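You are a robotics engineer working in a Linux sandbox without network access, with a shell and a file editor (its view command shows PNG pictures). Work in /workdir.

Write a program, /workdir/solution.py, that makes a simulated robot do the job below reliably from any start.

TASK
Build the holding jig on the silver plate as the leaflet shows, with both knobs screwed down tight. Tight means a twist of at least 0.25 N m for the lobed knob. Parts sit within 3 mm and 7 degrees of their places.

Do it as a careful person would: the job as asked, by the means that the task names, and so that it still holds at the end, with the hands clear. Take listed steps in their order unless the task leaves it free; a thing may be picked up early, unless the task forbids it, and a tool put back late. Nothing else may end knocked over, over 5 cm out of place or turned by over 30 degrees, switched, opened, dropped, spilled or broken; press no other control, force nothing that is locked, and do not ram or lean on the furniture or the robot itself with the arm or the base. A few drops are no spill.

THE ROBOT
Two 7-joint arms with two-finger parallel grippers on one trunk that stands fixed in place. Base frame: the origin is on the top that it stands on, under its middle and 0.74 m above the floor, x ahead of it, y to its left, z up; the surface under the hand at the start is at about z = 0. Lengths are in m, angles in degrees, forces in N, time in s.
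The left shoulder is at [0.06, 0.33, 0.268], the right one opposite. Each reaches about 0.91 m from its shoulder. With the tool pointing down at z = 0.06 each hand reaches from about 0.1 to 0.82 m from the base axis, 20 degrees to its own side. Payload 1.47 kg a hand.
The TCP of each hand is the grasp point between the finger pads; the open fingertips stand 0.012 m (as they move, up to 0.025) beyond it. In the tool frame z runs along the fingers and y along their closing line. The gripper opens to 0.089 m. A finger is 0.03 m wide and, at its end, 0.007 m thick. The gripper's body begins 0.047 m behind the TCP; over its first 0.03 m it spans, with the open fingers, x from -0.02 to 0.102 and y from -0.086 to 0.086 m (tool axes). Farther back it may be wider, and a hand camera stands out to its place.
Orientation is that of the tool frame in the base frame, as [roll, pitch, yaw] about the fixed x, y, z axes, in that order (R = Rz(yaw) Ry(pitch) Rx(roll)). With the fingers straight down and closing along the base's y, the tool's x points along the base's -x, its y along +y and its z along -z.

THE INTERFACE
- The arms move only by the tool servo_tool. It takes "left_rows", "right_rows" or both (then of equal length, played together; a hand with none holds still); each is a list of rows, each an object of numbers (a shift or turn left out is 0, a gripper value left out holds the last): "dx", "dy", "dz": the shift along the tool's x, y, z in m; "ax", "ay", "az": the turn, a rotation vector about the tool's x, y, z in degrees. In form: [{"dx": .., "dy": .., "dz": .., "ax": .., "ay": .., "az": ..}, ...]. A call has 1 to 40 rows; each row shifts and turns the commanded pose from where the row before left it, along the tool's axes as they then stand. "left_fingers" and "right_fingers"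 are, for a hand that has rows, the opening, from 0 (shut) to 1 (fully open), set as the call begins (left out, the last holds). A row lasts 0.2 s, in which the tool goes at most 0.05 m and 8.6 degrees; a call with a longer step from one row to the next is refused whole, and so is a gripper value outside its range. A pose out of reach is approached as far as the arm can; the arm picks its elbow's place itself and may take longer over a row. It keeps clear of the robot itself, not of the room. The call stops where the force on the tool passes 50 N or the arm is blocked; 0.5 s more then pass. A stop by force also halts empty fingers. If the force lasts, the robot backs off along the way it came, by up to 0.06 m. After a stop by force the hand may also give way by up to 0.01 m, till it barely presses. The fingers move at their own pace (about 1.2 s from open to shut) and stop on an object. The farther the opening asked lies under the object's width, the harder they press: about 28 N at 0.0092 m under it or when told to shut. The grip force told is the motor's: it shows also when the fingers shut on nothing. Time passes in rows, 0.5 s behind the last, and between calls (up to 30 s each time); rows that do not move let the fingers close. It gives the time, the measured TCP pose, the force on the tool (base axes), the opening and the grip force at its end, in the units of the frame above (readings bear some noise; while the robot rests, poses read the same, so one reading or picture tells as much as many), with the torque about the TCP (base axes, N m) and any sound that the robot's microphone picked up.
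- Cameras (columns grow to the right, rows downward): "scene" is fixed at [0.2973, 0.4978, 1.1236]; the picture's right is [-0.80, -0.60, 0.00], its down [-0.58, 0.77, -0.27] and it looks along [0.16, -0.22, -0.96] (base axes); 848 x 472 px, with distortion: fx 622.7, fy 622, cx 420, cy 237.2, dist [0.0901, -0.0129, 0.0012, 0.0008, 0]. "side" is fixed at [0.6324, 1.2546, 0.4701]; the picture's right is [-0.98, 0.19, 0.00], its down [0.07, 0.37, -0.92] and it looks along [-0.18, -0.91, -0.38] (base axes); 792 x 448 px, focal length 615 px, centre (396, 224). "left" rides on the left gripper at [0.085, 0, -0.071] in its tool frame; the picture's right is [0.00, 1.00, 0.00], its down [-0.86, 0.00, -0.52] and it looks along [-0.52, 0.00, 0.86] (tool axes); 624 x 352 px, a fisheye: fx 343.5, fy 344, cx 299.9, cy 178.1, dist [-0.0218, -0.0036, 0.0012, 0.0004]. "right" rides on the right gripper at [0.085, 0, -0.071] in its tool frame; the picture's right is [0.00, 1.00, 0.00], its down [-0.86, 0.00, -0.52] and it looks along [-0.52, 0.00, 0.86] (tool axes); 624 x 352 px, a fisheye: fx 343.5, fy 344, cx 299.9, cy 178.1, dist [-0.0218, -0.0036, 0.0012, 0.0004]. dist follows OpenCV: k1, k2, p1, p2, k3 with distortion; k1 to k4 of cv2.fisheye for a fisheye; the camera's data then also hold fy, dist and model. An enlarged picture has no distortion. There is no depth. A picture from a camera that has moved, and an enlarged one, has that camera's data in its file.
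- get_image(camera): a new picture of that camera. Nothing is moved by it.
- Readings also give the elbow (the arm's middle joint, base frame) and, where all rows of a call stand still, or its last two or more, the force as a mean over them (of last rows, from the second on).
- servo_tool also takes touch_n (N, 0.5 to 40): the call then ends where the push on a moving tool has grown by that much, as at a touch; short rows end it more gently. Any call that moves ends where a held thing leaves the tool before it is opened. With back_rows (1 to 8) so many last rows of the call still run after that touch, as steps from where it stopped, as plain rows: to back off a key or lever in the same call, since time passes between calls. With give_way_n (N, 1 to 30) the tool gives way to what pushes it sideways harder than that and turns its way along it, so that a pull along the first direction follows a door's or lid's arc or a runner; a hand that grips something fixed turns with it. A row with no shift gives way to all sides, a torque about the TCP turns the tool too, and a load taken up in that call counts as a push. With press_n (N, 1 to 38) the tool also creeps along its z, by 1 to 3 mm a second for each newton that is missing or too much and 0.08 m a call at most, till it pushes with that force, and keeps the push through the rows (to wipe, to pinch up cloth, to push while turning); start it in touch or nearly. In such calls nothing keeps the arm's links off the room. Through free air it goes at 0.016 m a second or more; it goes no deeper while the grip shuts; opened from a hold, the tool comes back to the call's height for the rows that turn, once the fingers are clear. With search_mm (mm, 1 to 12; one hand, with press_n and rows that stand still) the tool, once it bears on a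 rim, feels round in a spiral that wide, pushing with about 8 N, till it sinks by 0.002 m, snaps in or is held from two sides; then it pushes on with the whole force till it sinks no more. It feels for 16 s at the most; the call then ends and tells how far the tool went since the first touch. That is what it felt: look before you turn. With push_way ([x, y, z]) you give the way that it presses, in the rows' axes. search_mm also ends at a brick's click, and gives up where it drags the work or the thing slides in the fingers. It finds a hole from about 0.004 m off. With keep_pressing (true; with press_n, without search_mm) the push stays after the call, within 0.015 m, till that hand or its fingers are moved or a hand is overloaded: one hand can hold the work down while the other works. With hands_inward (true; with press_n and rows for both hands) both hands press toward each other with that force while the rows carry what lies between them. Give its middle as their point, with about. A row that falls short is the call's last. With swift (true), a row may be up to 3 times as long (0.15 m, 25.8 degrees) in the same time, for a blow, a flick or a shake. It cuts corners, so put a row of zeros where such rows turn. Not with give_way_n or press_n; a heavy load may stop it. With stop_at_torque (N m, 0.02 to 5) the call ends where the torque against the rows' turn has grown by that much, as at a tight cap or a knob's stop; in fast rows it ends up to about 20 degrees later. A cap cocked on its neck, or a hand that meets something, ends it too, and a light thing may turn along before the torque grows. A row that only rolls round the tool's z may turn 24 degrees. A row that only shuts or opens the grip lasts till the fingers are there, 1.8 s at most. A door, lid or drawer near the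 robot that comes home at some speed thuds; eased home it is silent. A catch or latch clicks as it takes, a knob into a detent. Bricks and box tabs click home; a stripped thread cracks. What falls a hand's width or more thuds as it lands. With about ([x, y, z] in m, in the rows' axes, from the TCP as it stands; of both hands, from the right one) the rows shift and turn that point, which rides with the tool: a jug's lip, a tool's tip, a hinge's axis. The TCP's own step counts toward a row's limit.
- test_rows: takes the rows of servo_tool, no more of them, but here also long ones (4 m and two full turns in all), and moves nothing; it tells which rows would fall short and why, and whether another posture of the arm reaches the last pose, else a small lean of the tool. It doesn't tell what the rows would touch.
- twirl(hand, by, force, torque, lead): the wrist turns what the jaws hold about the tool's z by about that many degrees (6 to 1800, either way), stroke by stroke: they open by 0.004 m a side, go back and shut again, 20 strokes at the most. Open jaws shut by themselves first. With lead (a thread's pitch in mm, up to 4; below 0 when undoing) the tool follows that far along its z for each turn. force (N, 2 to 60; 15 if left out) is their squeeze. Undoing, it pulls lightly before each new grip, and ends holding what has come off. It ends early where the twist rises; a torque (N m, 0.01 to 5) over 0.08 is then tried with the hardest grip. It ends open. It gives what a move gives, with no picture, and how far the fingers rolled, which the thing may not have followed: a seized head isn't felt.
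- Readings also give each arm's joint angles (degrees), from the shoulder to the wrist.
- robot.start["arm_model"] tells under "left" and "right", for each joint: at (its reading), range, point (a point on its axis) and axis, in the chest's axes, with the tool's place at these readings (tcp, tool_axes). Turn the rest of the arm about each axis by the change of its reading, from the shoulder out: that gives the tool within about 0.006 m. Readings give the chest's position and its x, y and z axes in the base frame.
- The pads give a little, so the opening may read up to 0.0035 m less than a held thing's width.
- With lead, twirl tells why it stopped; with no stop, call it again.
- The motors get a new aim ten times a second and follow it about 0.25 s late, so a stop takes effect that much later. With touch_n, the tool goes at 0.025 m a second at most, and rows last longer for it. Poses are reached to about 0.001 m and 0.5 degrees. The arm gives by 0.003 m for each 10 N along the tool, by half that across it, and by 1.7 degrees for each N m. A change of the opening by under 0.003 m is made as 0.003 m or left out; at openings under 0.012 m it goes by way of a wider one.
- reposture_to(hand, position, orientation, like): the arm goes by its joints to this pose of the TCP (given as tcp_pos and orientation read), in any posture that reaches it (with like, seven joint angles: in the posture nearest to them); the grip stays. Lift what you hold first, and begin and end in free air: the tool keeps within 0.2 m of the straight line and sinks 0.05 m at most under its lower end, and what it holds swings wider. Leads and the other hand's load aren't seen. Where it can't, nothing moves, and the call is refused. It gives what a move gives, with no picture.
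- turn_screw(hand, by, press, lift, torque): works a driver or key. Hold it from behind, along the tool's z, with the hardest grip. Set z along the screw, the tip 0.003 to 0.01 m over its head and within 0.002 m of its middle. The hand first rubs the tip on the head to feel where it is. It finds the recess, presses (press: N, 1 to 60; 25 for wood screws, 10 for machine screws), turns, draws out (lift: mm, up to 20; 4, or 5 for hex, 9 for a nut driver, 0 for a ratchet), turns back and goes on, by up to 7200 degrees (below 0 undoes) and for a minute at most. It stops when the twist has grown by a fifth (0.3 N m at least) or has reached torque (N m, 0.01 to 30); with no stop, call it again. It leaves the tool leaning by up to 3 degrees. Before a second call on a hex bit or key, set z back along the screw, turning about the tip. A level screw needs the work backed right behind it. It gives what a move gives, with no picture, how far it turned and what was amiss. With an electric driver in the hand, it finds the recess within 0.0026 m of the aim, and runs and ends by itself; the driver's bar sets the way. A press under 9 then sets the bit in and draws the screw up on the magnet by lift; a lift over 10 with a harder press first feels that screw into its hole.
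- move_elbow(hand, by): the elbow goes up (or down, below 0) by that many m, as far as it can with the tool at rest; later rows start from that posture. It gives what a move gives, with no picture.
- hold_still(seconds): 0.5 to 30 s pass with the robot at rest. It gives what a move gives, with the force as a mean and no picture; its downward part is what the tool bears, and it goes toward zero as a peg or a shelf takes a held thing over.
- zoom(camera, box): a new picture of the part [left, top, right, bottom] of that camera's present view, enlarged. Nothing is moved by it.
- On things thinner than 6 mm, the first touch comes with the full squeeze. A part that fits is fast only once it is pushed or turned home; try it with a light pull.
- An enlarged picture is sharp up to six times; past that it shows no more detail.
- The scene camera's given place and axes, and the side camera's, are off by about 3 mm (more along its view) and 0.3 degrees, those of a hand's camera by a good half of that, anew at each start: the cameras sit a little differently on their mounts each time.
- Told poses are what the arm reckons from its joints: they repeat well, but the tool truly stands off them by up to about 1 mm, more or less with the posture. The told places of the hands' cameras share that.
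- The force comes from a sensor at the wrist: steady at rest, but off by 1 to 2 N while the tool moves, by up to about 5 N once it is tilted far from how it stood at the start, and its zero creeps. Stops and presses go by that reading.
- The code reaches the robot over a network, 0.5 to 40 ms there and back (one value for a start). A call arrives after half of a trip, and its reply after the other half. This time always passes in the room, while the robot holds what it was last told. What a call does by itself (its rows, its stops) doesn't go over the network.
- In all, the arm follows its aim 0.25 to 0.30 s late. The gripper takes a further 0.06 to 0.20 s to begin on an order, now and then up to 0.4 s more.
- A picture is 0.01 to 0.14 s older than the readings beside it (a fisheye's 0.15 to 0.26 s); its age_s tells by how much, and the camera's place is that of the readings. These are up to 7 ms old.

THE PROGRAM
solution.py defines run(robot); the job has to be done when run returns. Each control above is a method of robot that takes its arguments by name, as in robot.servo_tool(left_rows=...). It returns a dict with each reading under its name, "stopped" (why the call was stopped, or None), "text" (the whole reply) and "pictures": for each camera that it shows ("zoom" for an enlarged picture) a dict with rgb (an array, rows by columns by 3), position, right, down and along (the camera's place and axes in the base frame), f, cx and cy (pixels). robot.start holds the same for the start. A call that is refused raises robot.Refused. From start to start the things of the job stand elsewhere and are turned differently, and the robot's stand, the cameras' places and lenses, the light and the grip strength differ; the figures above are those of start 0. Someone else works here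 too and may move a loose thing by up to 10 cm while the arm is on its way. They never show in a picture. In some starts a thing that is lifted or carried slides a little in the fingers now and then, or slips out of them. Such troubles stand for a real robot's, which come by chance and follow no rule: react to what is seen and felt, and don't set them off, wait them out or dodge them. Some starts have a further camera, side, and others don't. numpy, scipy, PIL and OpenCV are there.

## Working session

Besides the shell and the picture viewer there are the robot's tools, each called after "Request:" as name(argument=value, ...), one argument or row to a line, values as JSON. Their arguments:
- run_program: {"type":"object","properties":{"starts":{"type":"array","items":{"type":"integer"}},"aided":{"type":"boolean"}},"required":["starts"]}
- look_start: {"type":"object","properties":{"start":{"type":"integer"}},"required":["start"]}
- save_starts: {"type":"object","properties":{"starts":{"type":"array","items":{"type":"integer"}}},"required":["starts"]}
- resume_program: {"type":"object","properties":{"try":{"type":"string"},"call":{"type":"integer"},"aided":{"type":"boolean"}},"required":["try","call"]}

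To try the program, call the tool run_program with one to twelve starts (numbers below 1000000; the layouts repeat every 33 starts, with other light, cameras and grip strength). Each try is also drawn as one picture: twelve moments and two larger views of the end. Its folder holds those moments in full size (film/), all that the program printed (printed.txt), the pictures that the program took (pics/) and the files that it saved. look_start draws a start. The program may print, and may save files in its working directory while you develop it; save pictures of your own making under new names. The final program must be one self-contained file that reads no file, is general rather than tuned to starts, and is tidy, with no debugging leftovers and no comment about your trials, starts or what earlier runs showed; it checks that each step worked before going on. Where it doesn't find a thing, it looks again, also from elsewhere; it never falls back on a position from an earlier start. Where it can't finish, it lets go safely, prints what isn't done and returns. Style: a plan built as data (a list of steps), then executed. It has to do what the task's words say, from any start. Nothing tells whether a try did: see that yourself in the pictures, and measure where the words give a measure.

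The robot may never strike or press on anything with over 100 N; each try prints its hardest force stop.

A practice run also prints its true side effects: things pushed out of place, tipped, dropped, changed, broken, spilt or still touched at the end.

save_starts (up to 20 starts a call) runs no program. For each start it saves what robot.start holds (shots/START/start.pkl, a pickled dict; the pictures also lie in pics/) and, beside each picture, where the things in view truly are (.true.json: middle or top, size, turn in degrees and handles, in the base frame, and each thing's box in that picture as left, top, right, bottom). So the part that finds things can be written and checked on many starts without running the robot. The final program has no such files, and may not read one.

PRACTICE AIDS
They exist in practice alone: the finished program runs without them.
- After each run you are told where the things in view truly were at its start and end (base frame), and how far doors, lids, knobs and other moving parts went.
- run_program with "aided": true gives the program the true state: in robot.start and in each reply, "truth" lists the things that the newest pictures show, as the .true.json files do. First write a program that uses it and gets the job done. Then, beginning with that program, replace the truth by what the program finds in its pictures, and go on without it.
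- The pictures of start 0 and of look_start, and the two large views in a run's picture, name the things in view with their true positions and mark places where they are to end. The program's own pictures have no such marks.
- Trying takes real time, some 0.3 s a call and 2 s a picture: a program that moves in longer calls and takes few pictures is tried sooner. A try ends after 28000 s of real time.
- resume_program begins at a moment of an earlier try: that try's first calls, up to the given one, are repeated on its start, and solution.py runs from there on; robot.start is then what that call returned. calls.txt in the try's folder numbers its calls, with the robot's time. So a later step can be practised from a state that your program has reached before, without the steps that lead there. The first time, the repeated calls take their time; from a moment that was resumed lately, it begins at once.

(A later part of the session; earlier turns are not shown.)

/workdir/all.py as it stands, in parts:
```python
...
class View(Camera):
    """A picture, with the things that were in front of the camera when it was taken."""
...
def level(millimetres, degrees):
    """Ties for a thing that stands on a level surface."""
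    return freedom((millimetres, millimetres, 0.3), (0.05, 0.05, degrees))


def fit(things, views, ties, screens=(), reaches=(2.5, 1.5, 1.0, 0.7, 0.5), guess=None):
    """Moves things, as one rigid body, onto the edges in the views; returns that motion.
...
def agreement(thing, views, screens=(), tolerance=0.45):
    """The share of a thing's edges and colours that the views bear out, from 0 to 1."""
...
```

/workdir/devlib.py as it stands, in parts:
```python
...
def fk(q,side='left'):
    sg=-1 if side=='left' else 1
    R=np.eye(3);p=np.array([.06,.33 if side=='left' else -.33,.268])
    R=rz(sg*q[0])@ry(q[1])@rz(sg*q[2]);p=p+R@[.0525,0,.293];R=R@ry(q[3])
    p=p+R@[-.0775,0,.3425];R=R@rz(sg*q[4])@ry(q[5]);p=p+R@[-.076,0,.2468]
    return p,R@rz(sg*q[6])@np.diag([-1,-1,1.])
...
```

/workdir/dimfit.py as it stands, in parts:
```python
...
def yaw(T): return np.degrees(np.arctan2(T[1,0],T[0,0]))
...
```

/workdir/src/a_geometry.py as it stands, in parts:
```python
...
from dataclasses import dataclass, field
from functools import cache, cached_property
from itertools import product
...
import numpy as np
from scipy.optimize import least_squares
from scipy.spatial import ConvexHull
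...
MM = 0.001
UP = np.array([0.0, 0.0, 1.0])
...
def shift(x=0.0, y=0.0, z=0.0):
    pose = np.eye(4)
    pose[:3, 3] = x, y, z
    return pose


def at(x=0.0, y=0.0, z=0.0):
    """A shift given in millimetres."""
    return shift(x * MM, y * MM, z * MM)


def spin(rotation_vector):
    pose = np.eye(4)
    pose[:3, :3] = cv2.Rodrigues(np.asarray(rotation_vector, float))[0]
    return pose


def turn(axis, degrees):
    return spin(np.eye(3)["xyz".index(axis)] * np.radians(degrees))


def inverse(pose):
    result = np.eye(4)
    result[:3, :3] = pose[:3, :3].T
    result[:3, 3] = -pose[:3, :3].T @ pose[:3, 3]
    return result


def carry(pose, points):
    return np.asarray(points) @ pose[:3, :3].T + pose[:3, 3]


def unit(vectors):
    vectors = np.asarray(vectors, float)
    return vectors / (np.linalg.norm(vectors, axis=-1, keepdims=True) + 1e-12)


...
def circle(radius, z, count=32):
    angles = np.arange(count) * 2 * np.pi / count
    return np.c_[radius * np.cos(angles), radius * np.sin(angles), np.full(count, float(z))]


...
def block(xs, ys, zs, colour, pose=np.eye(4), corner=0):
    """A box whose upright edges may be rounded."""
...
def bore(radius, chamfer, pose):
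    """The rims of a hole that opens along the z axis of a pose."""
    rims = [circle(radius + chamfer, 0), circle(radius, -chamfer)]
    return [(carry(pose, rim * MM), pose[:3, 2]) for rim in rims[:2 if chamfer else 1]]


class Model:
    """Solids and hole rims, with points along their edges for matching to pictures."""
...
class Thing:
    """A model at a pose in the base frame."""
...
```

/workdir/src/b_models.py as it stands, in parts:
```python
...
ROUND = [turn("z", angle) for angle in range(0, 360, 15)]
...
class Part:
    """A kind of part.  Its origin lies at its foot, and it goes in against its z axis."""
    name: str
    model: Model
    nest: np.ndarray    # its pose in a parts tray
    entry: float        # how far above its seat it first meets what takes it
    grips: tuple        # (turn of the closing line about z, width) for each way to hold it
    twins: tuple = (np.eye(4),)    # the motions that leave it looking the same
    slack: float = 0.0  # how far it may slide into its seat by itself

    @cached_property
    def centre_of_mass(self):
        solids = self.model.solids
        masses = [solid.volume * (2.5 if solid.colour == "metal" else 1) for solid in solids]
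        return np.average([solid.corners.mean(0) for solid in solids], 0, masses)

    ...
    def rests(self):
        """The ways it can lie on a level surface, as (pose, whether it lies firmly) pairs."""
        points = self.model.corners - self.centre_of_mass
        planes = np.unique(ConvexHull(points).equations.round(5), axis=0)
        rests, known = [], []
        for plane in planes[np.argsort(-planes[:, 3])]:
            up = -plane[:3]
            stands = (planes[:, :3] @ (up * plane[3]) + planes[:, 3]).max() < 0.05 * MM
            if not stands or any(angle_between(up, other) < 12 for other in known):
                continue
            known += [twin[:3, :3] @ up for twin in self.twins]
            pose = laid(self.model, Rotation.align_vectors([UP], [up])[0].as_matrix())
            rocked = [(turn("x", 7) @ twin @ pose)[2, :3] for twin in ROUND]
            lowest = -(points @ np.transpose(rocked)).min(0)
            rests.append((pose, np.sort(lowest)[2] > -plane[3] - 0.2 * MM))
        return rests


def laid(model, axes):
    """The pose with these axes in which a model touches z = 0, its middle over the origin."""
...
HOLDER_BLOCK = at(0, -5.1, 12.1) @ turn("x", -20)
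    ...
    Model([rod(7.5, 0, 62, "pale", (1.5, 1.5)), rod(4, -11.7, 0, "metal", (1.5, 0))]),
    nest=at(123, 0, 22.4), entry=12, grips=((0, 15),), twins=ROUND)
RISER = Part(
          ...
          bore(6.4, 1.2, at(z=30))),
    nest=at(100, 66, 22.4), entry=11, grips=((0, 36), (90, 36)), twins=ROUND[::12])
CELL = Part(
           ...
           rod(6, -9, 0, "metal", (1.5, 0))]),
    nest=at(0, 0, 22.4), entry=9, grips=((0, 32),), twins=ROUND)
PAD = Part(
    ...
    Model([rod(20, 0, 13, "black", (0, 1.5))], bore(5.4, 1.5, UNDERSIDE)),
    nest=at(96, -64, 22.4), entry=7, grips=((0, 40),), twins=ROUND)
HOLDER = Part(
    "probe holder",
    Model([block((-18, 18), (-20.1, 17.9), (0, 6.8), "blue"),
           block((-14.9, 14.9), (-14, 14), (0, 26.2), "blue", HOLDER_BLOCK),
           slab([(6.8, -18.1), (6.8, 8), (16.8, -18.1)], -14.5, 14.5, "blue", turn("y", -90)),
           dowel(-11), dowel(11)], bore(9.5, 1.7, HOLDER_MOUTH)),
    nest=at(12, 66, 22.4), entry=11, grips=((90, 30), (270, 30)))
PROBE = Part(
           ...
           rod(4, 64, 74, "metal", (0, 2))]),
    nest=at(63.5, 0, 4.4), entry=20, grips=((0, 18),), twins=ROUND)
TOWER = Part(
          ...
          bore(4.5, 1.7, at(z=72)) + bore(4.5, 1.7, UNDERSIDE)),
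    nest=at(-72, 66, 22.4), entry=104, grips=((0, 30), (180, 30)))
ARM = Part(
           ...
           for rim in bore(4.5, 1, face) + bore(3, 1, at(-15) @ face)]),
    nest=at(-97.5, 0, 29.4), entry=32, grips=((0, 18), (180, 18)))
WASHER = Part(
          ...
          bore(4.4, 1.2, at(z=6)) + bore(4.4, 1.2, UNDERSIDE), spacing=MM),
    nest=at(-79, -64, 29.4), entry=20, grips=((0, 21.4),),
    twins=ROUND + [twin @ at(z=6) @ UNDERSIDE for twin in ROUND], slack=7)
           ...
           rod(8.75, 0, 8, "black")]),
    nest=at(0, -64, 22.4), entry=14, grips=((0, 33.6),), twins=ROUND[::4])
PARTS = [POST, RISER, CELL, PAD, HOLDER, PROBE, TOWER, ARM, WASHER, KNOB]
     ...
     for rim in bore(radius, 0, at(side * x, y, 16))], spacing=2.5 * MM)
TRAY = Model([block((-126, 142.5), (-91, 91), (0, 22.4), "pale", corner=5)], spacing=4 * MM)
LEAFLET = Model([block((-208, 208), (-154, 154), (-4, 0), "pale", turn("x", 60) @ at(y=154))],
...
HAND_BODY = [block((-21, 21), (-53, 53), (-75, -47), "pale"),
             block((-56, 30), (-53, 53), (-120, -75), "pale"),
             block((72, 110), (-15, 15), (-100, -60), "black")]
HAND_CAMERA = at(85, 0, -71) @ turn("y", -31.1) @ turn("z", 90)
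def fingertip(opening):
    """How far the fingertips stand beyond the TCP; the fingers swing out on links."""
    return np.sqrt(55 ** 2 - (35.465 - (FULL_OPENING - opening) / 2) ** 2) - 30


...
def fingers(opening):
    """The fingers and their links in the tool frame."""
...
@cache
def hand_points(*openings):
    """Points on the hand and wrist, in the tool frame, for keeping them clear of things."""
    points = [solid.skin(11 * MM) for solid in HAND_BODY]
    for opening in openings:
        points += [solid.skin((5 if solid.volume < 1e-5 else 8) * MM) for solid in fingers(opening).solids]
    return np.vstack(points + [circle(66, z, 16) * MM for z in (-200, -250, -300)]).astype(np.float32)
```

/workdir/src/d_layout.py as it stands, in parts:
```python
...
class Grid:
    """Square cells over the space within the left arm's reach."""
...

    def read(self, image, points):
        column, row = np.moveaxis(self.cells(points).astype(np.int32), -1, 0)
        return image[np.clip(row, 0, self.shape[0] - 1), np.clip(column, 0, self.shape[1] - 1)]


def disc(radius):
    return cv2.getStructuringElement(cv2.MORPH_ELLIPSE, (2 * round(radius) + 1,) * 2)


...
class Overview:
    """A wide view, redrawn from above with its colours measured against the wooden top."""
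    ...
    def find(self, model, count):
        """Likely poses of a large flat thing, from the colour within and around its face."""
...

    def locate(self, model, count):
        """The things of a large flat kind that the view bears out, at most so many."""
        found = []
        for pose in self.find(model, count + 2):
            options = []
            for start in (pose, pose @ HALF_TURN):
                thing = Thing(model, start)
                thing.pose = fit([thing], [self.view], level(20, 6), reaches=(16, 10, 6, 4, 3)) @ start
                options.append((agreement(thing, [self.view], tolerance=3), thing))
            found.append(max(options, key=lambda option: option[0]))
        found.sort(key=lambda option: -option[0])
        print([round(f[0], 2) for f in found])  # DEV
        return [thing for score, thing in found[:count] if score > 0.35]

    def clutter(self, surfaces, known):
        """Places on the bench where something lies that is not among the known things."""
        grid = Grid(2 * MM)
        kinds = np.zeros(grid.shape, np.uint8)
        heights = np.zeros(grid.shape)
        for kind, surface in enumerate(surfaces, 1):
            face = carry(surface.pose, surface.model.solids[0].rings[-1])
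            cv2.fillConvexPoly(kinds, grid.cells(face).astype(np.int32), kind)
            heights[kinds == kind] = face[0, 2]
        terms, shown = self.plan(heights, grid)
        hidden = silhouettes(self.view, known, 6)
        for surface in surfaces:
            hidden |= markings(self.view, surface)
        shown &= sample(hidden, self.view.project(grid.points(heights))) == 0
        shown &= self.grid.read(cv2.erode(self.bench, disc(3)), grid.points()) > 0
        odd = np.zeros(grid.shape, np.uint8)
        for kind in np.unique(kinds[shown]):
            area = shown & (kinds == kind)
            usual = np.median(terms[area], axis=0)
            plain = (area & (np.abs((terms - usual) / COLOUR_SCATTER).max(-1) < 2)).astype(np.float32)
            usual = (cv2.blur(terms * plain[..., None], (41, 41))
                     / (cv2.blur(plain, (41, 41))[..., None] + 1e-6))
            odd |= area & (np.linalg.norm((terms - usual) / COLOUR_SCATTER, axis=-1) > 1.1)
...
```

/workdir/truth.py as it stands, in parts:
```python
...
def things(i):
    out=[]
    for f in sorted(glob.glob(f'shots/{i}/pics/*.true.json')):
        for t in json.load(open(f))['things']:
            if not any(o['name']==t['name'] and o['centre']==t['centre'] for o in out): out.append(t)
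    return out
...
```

```bash
cd /workdir; python3 - <<'E'
s=open('src/b_models.py').read()
s=s.replace("    grips: tuple        # (turn of the closing line about z, width) for each way to hold it\n","    grips: list         # frames whose y axis is a line along which its first solid can be held\n")
s=s.replace("twins: tuple = (np.eye(4),)    # the motions","twins: tuple = (np.eye(4),)  # the motions")
for a,b in [("grips=((0, 15),)","grips=ROUND[:1]"),("grips=((0, 36), (90, 36))","grips=ROUND[::6]"),("grips=((0, 32),)","grips=ROUND[:1]"),("grips=((0, 40),)","grips=ROUND[:1]"),
 ("grips=((90, 30), (270, 30))","grips=[HOLDER_BLOCK @ twin for twin in ROUND[::6]]"),("grips=((0, 18),)","grips=ROUND[:1]"),("grips=((0, 30), (180, 30))","grips=ROUND[::6]"),
 ("grips=((0, 18), (180, 18))","grips=[turn(\"x\", angle) for angle in (0, 90, 180, 270)]"),("grips=((0, 21.4),)","grips=ROUND[:1]"),("grips=((0, 33.6),)","grips=ROUND[:1]")]:
    assert a in s;s=s.replace(a,b)
s=s.replace('''    Model([block((-18, 18), (-20.1, 17.9), (0, 6.8), "blue"),
           block((-14.9, 14.9), (-14, 14), (0, 26.2), "blue", HOLDER_BLOCK),''','''    Model([block((-14.9, 14.9), (-14, 14), (0, 26.2), "blue", HOLDER_BLOCK),
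           block((-18, 18), (-20.1, 17.9), (0, 6.8), "blue"),''')
s=s.replace('''TRAY = Model([block((-126, 142.5), (-91, 91), (0, 22.4), "pale", corner=5)], spacing=4 * MM)''','''TRAY_HOLES = [(1, 66, 3.7), (23, 66, 3.7), (88.7, 66, 3.7), (110.7, 66, 3.7), (0, 0, 6.7)]
TRAY = Model([block((-126.6, 143.1), (-92, 91.7), (0, 22.4), "green", corner=4)],
             [rim for x, y, radius in TRAY_HOLES for rim in bore(radius, 0, at(x, y, 22.4))],
             spacing=3 * MM)''').replace("at(100, 66, 22.4)","at(99.7, 66, 22.4)")
old=s[s.index("            known += [twin"):s.index("        return rests")]
new='''            ups = [twin[:3, :3] @ up for twin in self.twins]
            known += ups
            up = min(ups, key=lambda option: round(abs(option[1]), 2))
            pose = laid(self.model, Rotation.align_vectors([UP], [up])[0].as_matrix())
            rocked = [(turn("x", 10) @ heading @ pose)[2, :3] for heading in ROUND]
            heights = -(points @ np.transpose(rocked)).min(0)
            rests.append((pose, heights.min() > -plane[3] - 0.1 * MM))
'''
s=s.replace(old,new)
old=s[s.index("@cache\ndef hand_points"):]
new='''@cache
def hand_points(*openings):
    """Points on the hand and wrist, in the tool frame, for keeping them clear of things."""
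    solids = [(solid, 13) for solid in HAND_BODY]
    solids += [(solid, 9) for solid in fingers(max(openings)).solids[2::3]]
    solids += [(solid, 6) for solid in fingers(max(openings)).solids[1::3]]
    solids += [(solid, 6) for opening in openings for solid in fingers(opening).solids[::3]]
    points = [solid.skin(spacing * MM) for solid, spacing in solids]
    return np.vstack(points + [circle(66, z, 16) * MM for z in (-200, -250, -300)])
'''
s=s.replace(old,new)
open('src/b_models.py','w').write(s)

s=open('src/d_layout.py').read()
old=s[s.index("    def read(self"):s.index("def disc")]
new='''    def index(self, points):
        """The numbers of the cells under points, for reading a flattened map."""
        column, row = ((np.clip((points[..., i] - float(self.origin[i])) / self.cell, 0, size - 1))
                       .astype(np.int32) for i, size in enumerate(self.shape[::-1]))
        return row * self.shape[1] + column


'''
s=s.replace(old,new)
s=s.replace("self.grid.read(cv2.erode(self.bench, disc(3)), grid.points()) > 0","self.on_bench(grid.points(), 12 * MM)")
old=s[s.index("    def locate(self"):s.index("    def clutter")]
new='''    def locate(self, model, count, contents=()):
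        """The things of a large flat kind that the view bears out, at most so many."""
        found = []
        for pose in self.find(model, count + 1):
            options = []
            for start in (pose, pose @ turn("z", 180, about=model.centre)):
                group = [Thing(model, start)] + [Thing(p.model, start @ p.nest) for p in contents]
                motion = fit(group[:1], [self.view], level(20, 6), reaches=(16, 10, 6, 4, 3))
                scores = [agreement(Thing(thing.model, motion @ thing.pose), [self.view], tolerance=2.5)
                          for thing in group]
                options.append(((scores[0] + np.mean(scores)) / 2, Thing(model, motion @ start)))
            found.append(max(options, key=lambda option: option[0]))
            print([round(float(f[0]), 2) for f in options], end=" ")  # DEV
        found.sort(key=lambda option: -option[0])
        return [thing for score, thing in found[:count] if score > 0.5]

    def on_bench(self, points, margin):
        inner = cv2.erode(self.bench, disc(margin / self.grid.cell))
        return inner.ravel()[self.grid.index(points)] > 0

'''
s=s.replace(old,new)
open('src/d_layout.py','w').write(s)
s=open('src/a_geometry.py').read()
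s=s.replace('''def turn(axis, degrees):
    return spin(np.eye(3)["xyz".index(axis)] * np.radians(degrees))
''','''def turn(axis, degrees, about=np.zeros(3)):
    rotation = spin(np.eye(3)["xyz".index(axis)] * np.radians(degrees))
    rotation[:3, 3] = about - rotation[:3, :3] @ about
    return rotation
''').replace("import cache, cached_property","import cache, cached_property, lru_cache")
open('src/a_geometry.py','w').write(s)
E
cat > src/e_planning.py <<'E'


# ---------------------------------------------------------------------------------------------
# What the left arm can reach without touching anything
# ---------------------------------------------------------------------------------------------

SHOULDER = np.array([0.06, 0.33, 0.268])
UPPER_ARM = np.array([52.5, 0, 293])
FOREARM = np.array([-77.5, 0, 342.5])
WRIST = np.array([-76, 0, 246.8])
TOOL_DOWN = turn("y", 180)
MAX_LEAN = 62

# For the seven joints and the span from shoulder to wrist: limit, easy range, limit.
POSTURE_LIMITS = np.array([
    (-170, -150, 150, 170), (-100, -80, 90, 105), (-2, -1, 1, 2), (0, 10, 160, 173),
    (-115, -55, 55, 115), (14, 35, 135, 160), (-152, -100, 100, 152), (0, 0.1, 0.59, 0.641)])


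def tool_pose(joints):
    q = joints
    return (shift(*SHOULDER) @ turn("z", -q[0]) @ turn("y", q[1]) @ turn("z", -q[2]) @ at(*UPPER_ARM)
            @ turn("y", q[3]) @ at(*FOREARM) @ turn("z", -q[4]) @ turn("y", q[5]) @ at(*WRIST)
            @ turn("z", 180 - q[6]))


def postures(poses):
    """Joint angles for many tool poses with the elbow straight up, and where the wrist then is."""
    def dot(a, b):
        return np.sum(a * b, axis=1)

    upper, fore = np.linalg.norm(UPPER_ARM) * MM, np.linalg.norm(FOREARM) * MM
    along = poses[:, :3, 2]
    flange = poses[:, :3, 3] - WRIST[2] * MM * along - SHOULDER
    outward = flange * (1, 1, 0)
    outward = unit(outward - along * dot(outward, along)[:, None])
    for _ in range(10):
        wrist = flange + WRIST[0] * MM * outward
        span = np.linalg.norm(wrist, axis=1)
        bearing = np.arctan2(wrist[:, 1], wrist[:, 0])
        rise = np.arctan2(np.hypot(wrist[:, 0], wrist[:, 1]), wrist[:, 2])
        near, far = (np.arccos(np.clip((a * a + span ** 2 - b * b) / (2 * a * span), -1, 1))
                     for a, b in ((upper, fore), (fore, upper)))
        lift = rise - near - np.arctan2(UPPER_ARM[0], UPPER_ARM[2])
        slope = rise + far - np.arctan2(FOREARM[0], FOREARM[2])
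        forearm = np.c_[np.sin(slope) * np.cos(bearing), np.sin(slope) * np.sin(bearing), np.cos(slope)]
        hinge = unit(np.cross(forearm, along))
        outward = unit(outward - np.cross(hinge, along))
    across = np.c_[-np.sin(bearing), np.cos(bearing), 0 * bearing]
    twist = np.arctan2(dot(np.cross(across, hinge), forearm), dot(across, hinge))
    roll = np.arctan2(dot(np.cross(poses[:, :3, 1], hinge), along), -dot(hinge, poses[:, :3, 1]))
    bend = np.arccos(np.clip(dot(forearm, along), -1, 1))
    return np.degrees(np.c_[-bearing, lift, 0 * lift, slope - lift, -twist, bend, -roll]), SHOULDER + wrist


def strain(joints, wrists):
    """How near postures come to the arm's limits; infinite beyond them."""
    values = np.c_[joints, np.linalg.norm(wrists - SHOULDER, axis=1)]
    lowest, low, high, highest = POSTURE_LIMITS.T
    excess = np.maximum(np.maximum((values - high) / (highest - high), (values - low) / (lowest - low)), 0)
    return np.where(excess.max(1) < 1, 3 * np.sum(excess ** 2, axis=1), np.inf)


def shifted(poses, offsets):
    poses = poses.copy()
    poses[..., :3, 3] += offsets
    return poses


def carry_all(poses, points):
    poses = poses.astype(np.float32)
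    return (poses[:, :3, :3] @ points.T.astype(np.float32) + poses[:, :3, 3:]).transpose(0, 2, 1)


FINE, COARSE = Grid(1 * MM), Grid(4 * MM)


@lru_cache(maxsize=200)
def footprint(solid, pose_entries):
    """The cells of the fine grid around a solid, and the height of its top over each."""
    pose = np.reshape(pose_entries, (4, 4))
    cells = FINE.cells(carry(pose, solid.corners))
    low, high = np.clip([cells.min(0), cells.max(0) + 1], 0, FINE.shape[::-1]).astype(int)
    x, y = (FINE.origin[i] + (np.arange(low[i], high[i]) + 0.5) * FINE.cell for i in (0, 1))
    top, bottom = np.full((len(y), len(x)), 1.0), np.full((len(y), len(x)), -1.0)
    for a, b, c, d in solid.planes @ inverse(pose):
        height = -(a * x + b * y[:, None] + d) / (c if abs(c) > 1e-6 else 1e-6)
        if c > -1e-6:
            top = np.minimum(top, height)
        else:
            bottom = np.maximum(bottom, height)
    return np.s_[low[1]:high[1], low[0]:high[0]], np.where(top > bottom, top, 0).astype(np.float32)


class Terrain:
    """The height of whatever stands highest over each place of the bench."""

    def __init__(self, things, base=0.0):
        self.heights = np.full(FINE.shape, base, np.float32)
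        self.widened = {}
        for thing in things:
            for solid in thing.model.solids:
                cells, top = footprint(solid, tuple(thing.pose.flat))
                self.heights[cells] = np.maximum(self.heights[cells], top)

    def floor(self, points, radius):
        """The greatest height within a radius (millimetres) of each point."""
        grid = FINE if radius < 6 else COARSE
        if radius not in self.widened:
            heights = self.heights
            if grid is COARSE:
                heights = cv2.dilate(heights, np.ones((4, 4)))[2::4, 2::4]
            self.widened[radius] = cv2.dilate(heights, disc(radius * MM / grid.cell)).ravel()
        return self.widened[radius][grid.index(points)]

    def headroom(self, poses, points, radius):
        """For each pose, the least height of the points above the terrain."""
        room = np.empty(len(poses))
        for i in range(0, len(poses), 300):
            places = carry_all(poses[i:i + 300], points)
            room[i:i + 300] = (places[..., 2] - self.floor(places, radius)).min(1)
        return room

    def effort(self, poses):
        """The strain of tool poses; infinite also where the wrist would touch something."""
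        joints, wrists = postures(poses)
        return np.where(wrists[:, 2] - self.floor(wrists, 70) > 0.075, strain(joints, wrists), np.inf)


HOVER = 60 * MM
FINGER_PLAY = 5


@dataclass
class Grasps:
    """Ways to hold a part: tool poses in its frame, with finger openings (millimetres) and costs."""
    poses: np.ndarray
    widths: np.ndarray
    openings: np.ndarray
    costs: np.ndarray


@cache
def grasps_of(part):
    found = []
    skin = np.vstack([solid.skin(1.5 * MM) for solid in part.model.solids])
    for grip, pitch in product(part.grips, range(0, 360, 10)):
        frame = grip @ TOOL_DOWN @ turn("y", pitch)
        sides = carry(inverse(frame), part.model.solids[0].corners)[:, 1]
        frame = frame @ shift(y=(sides.max() + sides.min()) / 2)
        width = np.ptp(sides) / MM
        points = carry(inverse(frame), skin) / MM
        weight = carry(inverse(frame), part.centre_of_mass) / MM
        outside = np.abs(points[:, 1]) - width / 2
        face, proud = points[np.abs(outside) < 0.4][:, ::2], points[outside > 0.8][:, ::2]
        opening = width + 2 * max(outside.max(), 0) + 2 * FINGER_PLAY
        for aside in (0, -7, 7, -14, 14):
            x = weight[0] + aside
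            strip = face[np.abs(face[:, 0] - x) < 12]
            for bite in (5, 7, 9, 11.5, 15, 19, 24, 30) if len(strip) > 0.2 * len(face) else ():
                tip = strip[:, 1].min() + bite
                held = strip[strip[:, 1] < tip]
                if (tip > strip[:, 1].max() + 7 or points[:, 2].min() < tip - 58
                        or np.any((np.abs(proud[:, 0] - x) < 18) & (proud[:, 1] < tip + 2.5))):
                    break
                lever = np.linalg.norm(held.mean(0) - weight[::2])
                cost = (30 / bite + lever / 15 + abs(held[:, 0].mean() - x) / 8 + abs(aside) / 20
                        + 1.5 * (1 - len(held) / len(face)))
                found.append((frame @ at(x, 0, tip - fingertip(width)), round(width), round(opening), cost))
    return Grasps(*map(np.array, zip(*found)))


def way_out(tools, axis):
    """The direction nearest to an axis in which open fingers can leave what lies between them."""
    closing = tools[..., :3, 1]
    return unit(axis - closing * (closing @ axis)[..., None])


def rate_grasps(part, poses, terrain, axis=UP, rise=HOVER, wanted=True):
    """The cost of each of a part's grasps (columns) when the part has each of the poses (rows)."""
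    grasps = grasps_of(part)
    tools = np.array(poses)[:, None] @ grasps.poses
    lean = np.degrees(np.arccos(np.clip(-tools[..., 2, 2], -1, 1)))
    usable = wanted & (lean < MAX_LEAN) & (np.abs(tools[..., :3, 1] @ axis) < 0.5)
    costs = np.full(usable.shape, np.inf)
    for width, opening in set(zip(grasps.widths, grasps.openings)):
        chosen = usable & (grasps.widths == width) & (grasps.openings == opening)
        tool, points = tools[chosen], hand_points(int(width), int(opening))
        way = way_out(tool, axis)
        cost = (lean[chosen] / 32) ** 2 + 8 * np.abs(tool[:, :3, 1] @ axis) ** 2
        cost += np.maximum(terrain.effort(tool), terrain.effort(shifted(tool, rise * way)))
        checks = [(points[::8], 0, 2, np.inf), (points, 0, 2, np.inf), (points, 0, 4, 1.5),
                  (points[::2], 0, 8, 0.6), (points[::2], 0.02, 4, 2.0), (points[::2], 0.045, 8, 2.0)]
        for sample_points, height, radius, price in checks:
            left = np.flatnonzero(np.isfinite(cost))
            room = terrain.headroom(shifted(tool[left], height * way[left]), sample_points, radius)
            cost[left[room < 2 * MM]] += price
        costs[chosen] = cost
    return costs


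def route(start, roll, goal, terrain, points):
    """Tool poses from one pose to another, by the joints and no higher than the terrain asks."""
    first, last = postures(np.array([start, goal]))[0]
    first[6] += 360 * round((roll - first[6]) / 360)
    count = int(np.abs((last - first) * (1.4, 1.4, 1, 1.4, 1, 1, 0.6)).max() / 1.5) + 2
    path = np.array([start, *map(tool_pose, np.linspace(first, last, count + 2)[1:-1]), goal])
    for _ in range(2):
        heights = path[:, 2, 3] + np.maximum(0.018 - terrain.headroom(path, points, 20), 0)
        heights = maximum_filter1d(heights, 3)
        heights = np.minimum(np.maximum.accumulate(heights), np.maximum.accumulate(heights[::-1])[::-1])
        path[:, 2, 3] = heights
        wrists = postures(path)[1] - SHOULDER
        excess = np.maximum(np.linalg.norm(wrists, axis=1) - POSTURE_LIMITS[7, 3], 0)
        path = shifted(path, -1.1 * excess[:, None] * unit(wrists * (1, 1, 0)))
    return [*path, goal]


def viewpoints(target, distance, slants):
    """Tool poses whose camera looks at a point, from all sides, at these angles to the vertical."""
    eye = np.array([shift(*target) @ heading @ turn("y", -slant) @ TOOL_DOWN @ turn("z", 90)
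                    @ shift(z=-distance) for heading in ROUND for slant in slants])
    return eye @ inverse(HAND_CAMERA)
E
sed -i 's/^from scipy.optimize import least_squares/from scipy.ndimage import maximum_filter1d\nfrom scipy.optimize import least_squares/' src/a_geometry.py
cat > t.py <<'E'
exec(open('dimfit.py').read())
import devlib
q=np.array([20,15,0,100,25,70,-120.]);T=tool_pose(q);print(postures(T[None])[0],np.abs(devlib.fk(q)[1]-T[:3,:3]).max(),devlib.fk(q)[0]-T[:3,3])
V=viewpoints(np.array([.45,.3,0]),.22,[31.1,-20]);print(V[0].round(3),(V[1]@HAND_CAMERA).round(2))
for p in PARTS:
    t0=time.time();g=grasps_of(p);print(p.name,len(g.costs),set(zip(g.widths.tolist(),g.openings.tolist())),g.costs.min().round(1),round(time.time()-t0,2),[(r[0][2,:3].round(1).tolist(),int(r[1])) for r in p.rests])
print(hand_points(36,46).shape)
for k in (1,3,5,7,8,13,16):
    s=pickle.load(open(f'runs/007_start{k}/shots.pkl','rb'))[0];v=View(s);t0=time.time()
    O=Overview(v);tr=O.locate(TRAY,2,PARTS)
    print(k,[(t.pose[:2,3].round(3).tolist(),round(yaw(t.pose))) for t in tr],round(time.time()-t0,1))
E
python3 t.py
```

```text
[[  19.99950549   14.99991764    0.          100.00039878   24.99998752   69.99990263 -120.00057456]] 4.440892098500626e-16 [ 0.  0. -0.]
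[[-1.    -0.     0.     0.421]
 [ 0.     1.     0.     0.3  ]
 [-0.     0.    -1.     0.117]
 [ 0.     0.     0.     1.   ]] [[-0.    0.94 -0.34  0.53]
 [ 1.    0.    0.    0.3 ]
 [ 0.   -0.34 -0.94  0.21]
 [ 0.    0.    0.    1.  ]]
stop post 1232 {(15, 25)} 1.7 0.04 [([1.0, 0.1, 0.0], 1), ([0.0, 0.0, -1.0], 1), ([0.0, 0.0, 1.0], 0)]
riser block 5760 {(36, 46)} 1.6 0.23 [([0.0, 0.0, -1.0], 1), ([1.0, 0.0, 0.0], 1), ([-0.0, -1.0, 0.0], 1), ([0.0, 0.6, 0.8], 1), ([0.0, 0.0, 1.0], 0)]
load cell 840 {(32, 42)} 1.6 0.03 [([-0.5, 0.1, -0.9], 1), ([0.0, 0.0, -1.0], 1), ([0.7, 0.0, 0.8], 1), ([-1.0, 0.0, 0.0], 1), ([0.0, 0.0, 1.0], 1)]
rest pad 794 {(40, 50)} 1.8 0.03 [([0.0, 0.0, -1.0], 1), ([0.0, 0.0, 1.0], 1), ([1.0, 0.0, 0.0], 1)]
probe holder 1486 {(28, 62), (30, 46)} 2.0 0.09 [([0.0, 0.9, -0.3], 1), ([1.0, 0.0, -0.1], 1), ([-1.0, 0.0, -0.1], 1), ([-0.0, -1.0, -0.0], 1), ([-0.0, -0.3, -0.9], 1), ([0.0, 0.5, 0.9], 1), ([-0.0, -0.6, 0.8], 1), ([0.5, -0.3, 0.8], 0), ([-0.5, -0.3, 0.8], 0)]
touch probe 1052 {(18, 28)} 1.6 0.03 [([1.0, 0.1, 0.0], 1), ([0.0, 0.0, 1.0], 1), ([0.0, 0.0, -1.0], 0)]
clamp tower 5760 {(36, 46), (30, 40)} 2.1 0.23 [([0.0, 1.0, 0.0], 1), ([-0.0, -1.0, 0.0], 1), ([1.0, 0.0, 0.0], 1), ([-1.0, 0.0, 0.0], 1), ([-0.4, 0.0, 0.9], 0), ([-0.3, 0.0, -0.9], 1)]
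clamp arm 4484 {(12, 34), (18, 28)} 1.9 0.18 [([0.0, 0.0, -1.0], 1), ([0.0, 1.0, 0.0], 1), ([-0.0, -1.0, 0.0], 1), ([0.1, 0.0, 1.0], 1), ([0.0, 0.8, 0.6], 1), ([-0.0, -0.8, 0.6], 1), ([-1.0, 0.0, 0.0], 1), ([1.0, 0.0, 0.0], 1)]
brass washer 418 {(21, 31)} 2.7 0.02 [([0.0, 0.0, 1.0], 1), ([-1.0, -0.1, 0.0], 1)]
lobed knob 1022 {(34, 44)} 1.5 0.04 [([0.0, 0.0, -1.0], 1), ([0.0, 0.0, 1.0], 1), ([0.7, 0.4, 0.6], 1), ([0.7, -0.2, 0.7], 0), ([-0.7, -0.2, 0.7], 0), ([0.9, 0.5, 0.0], 1)]
(1872, 3)
[0.39, 0.54] [0.37, 0.55] [0.19, 0.19] 1 [([0.25, 0.12], -135), ([0.675, 0.548], -135)] 0.9
[0.52, 0.34] [0.53, 0.37] [0.24, 0.23] 3 [([0.234, 0.135], -131), ([0.671, 0.565], -130)] 0.8
[0.37, 0.55] [0.34, 0.51] [0.2, 0.2] 5 [([0.687, 0.574], -128), ([0.206, 0.137], -145)] 0.8
[0.31, 0.48] [0.34, 0.5] [0.21, 0.19] 7 [([0.246, 0.171], -152)] 0.8
[0.35, 0.5] [0.46, 0.31] [0.22, 0.23] 8 [] 0.8
[0.35, 0.49] [0.32, 0.46] [0.17, 0.18] 13 [] 0.8
[0.35, 0.5] [0.46, 0.32] [0.23, 0.2] 16 [] 0.9
```

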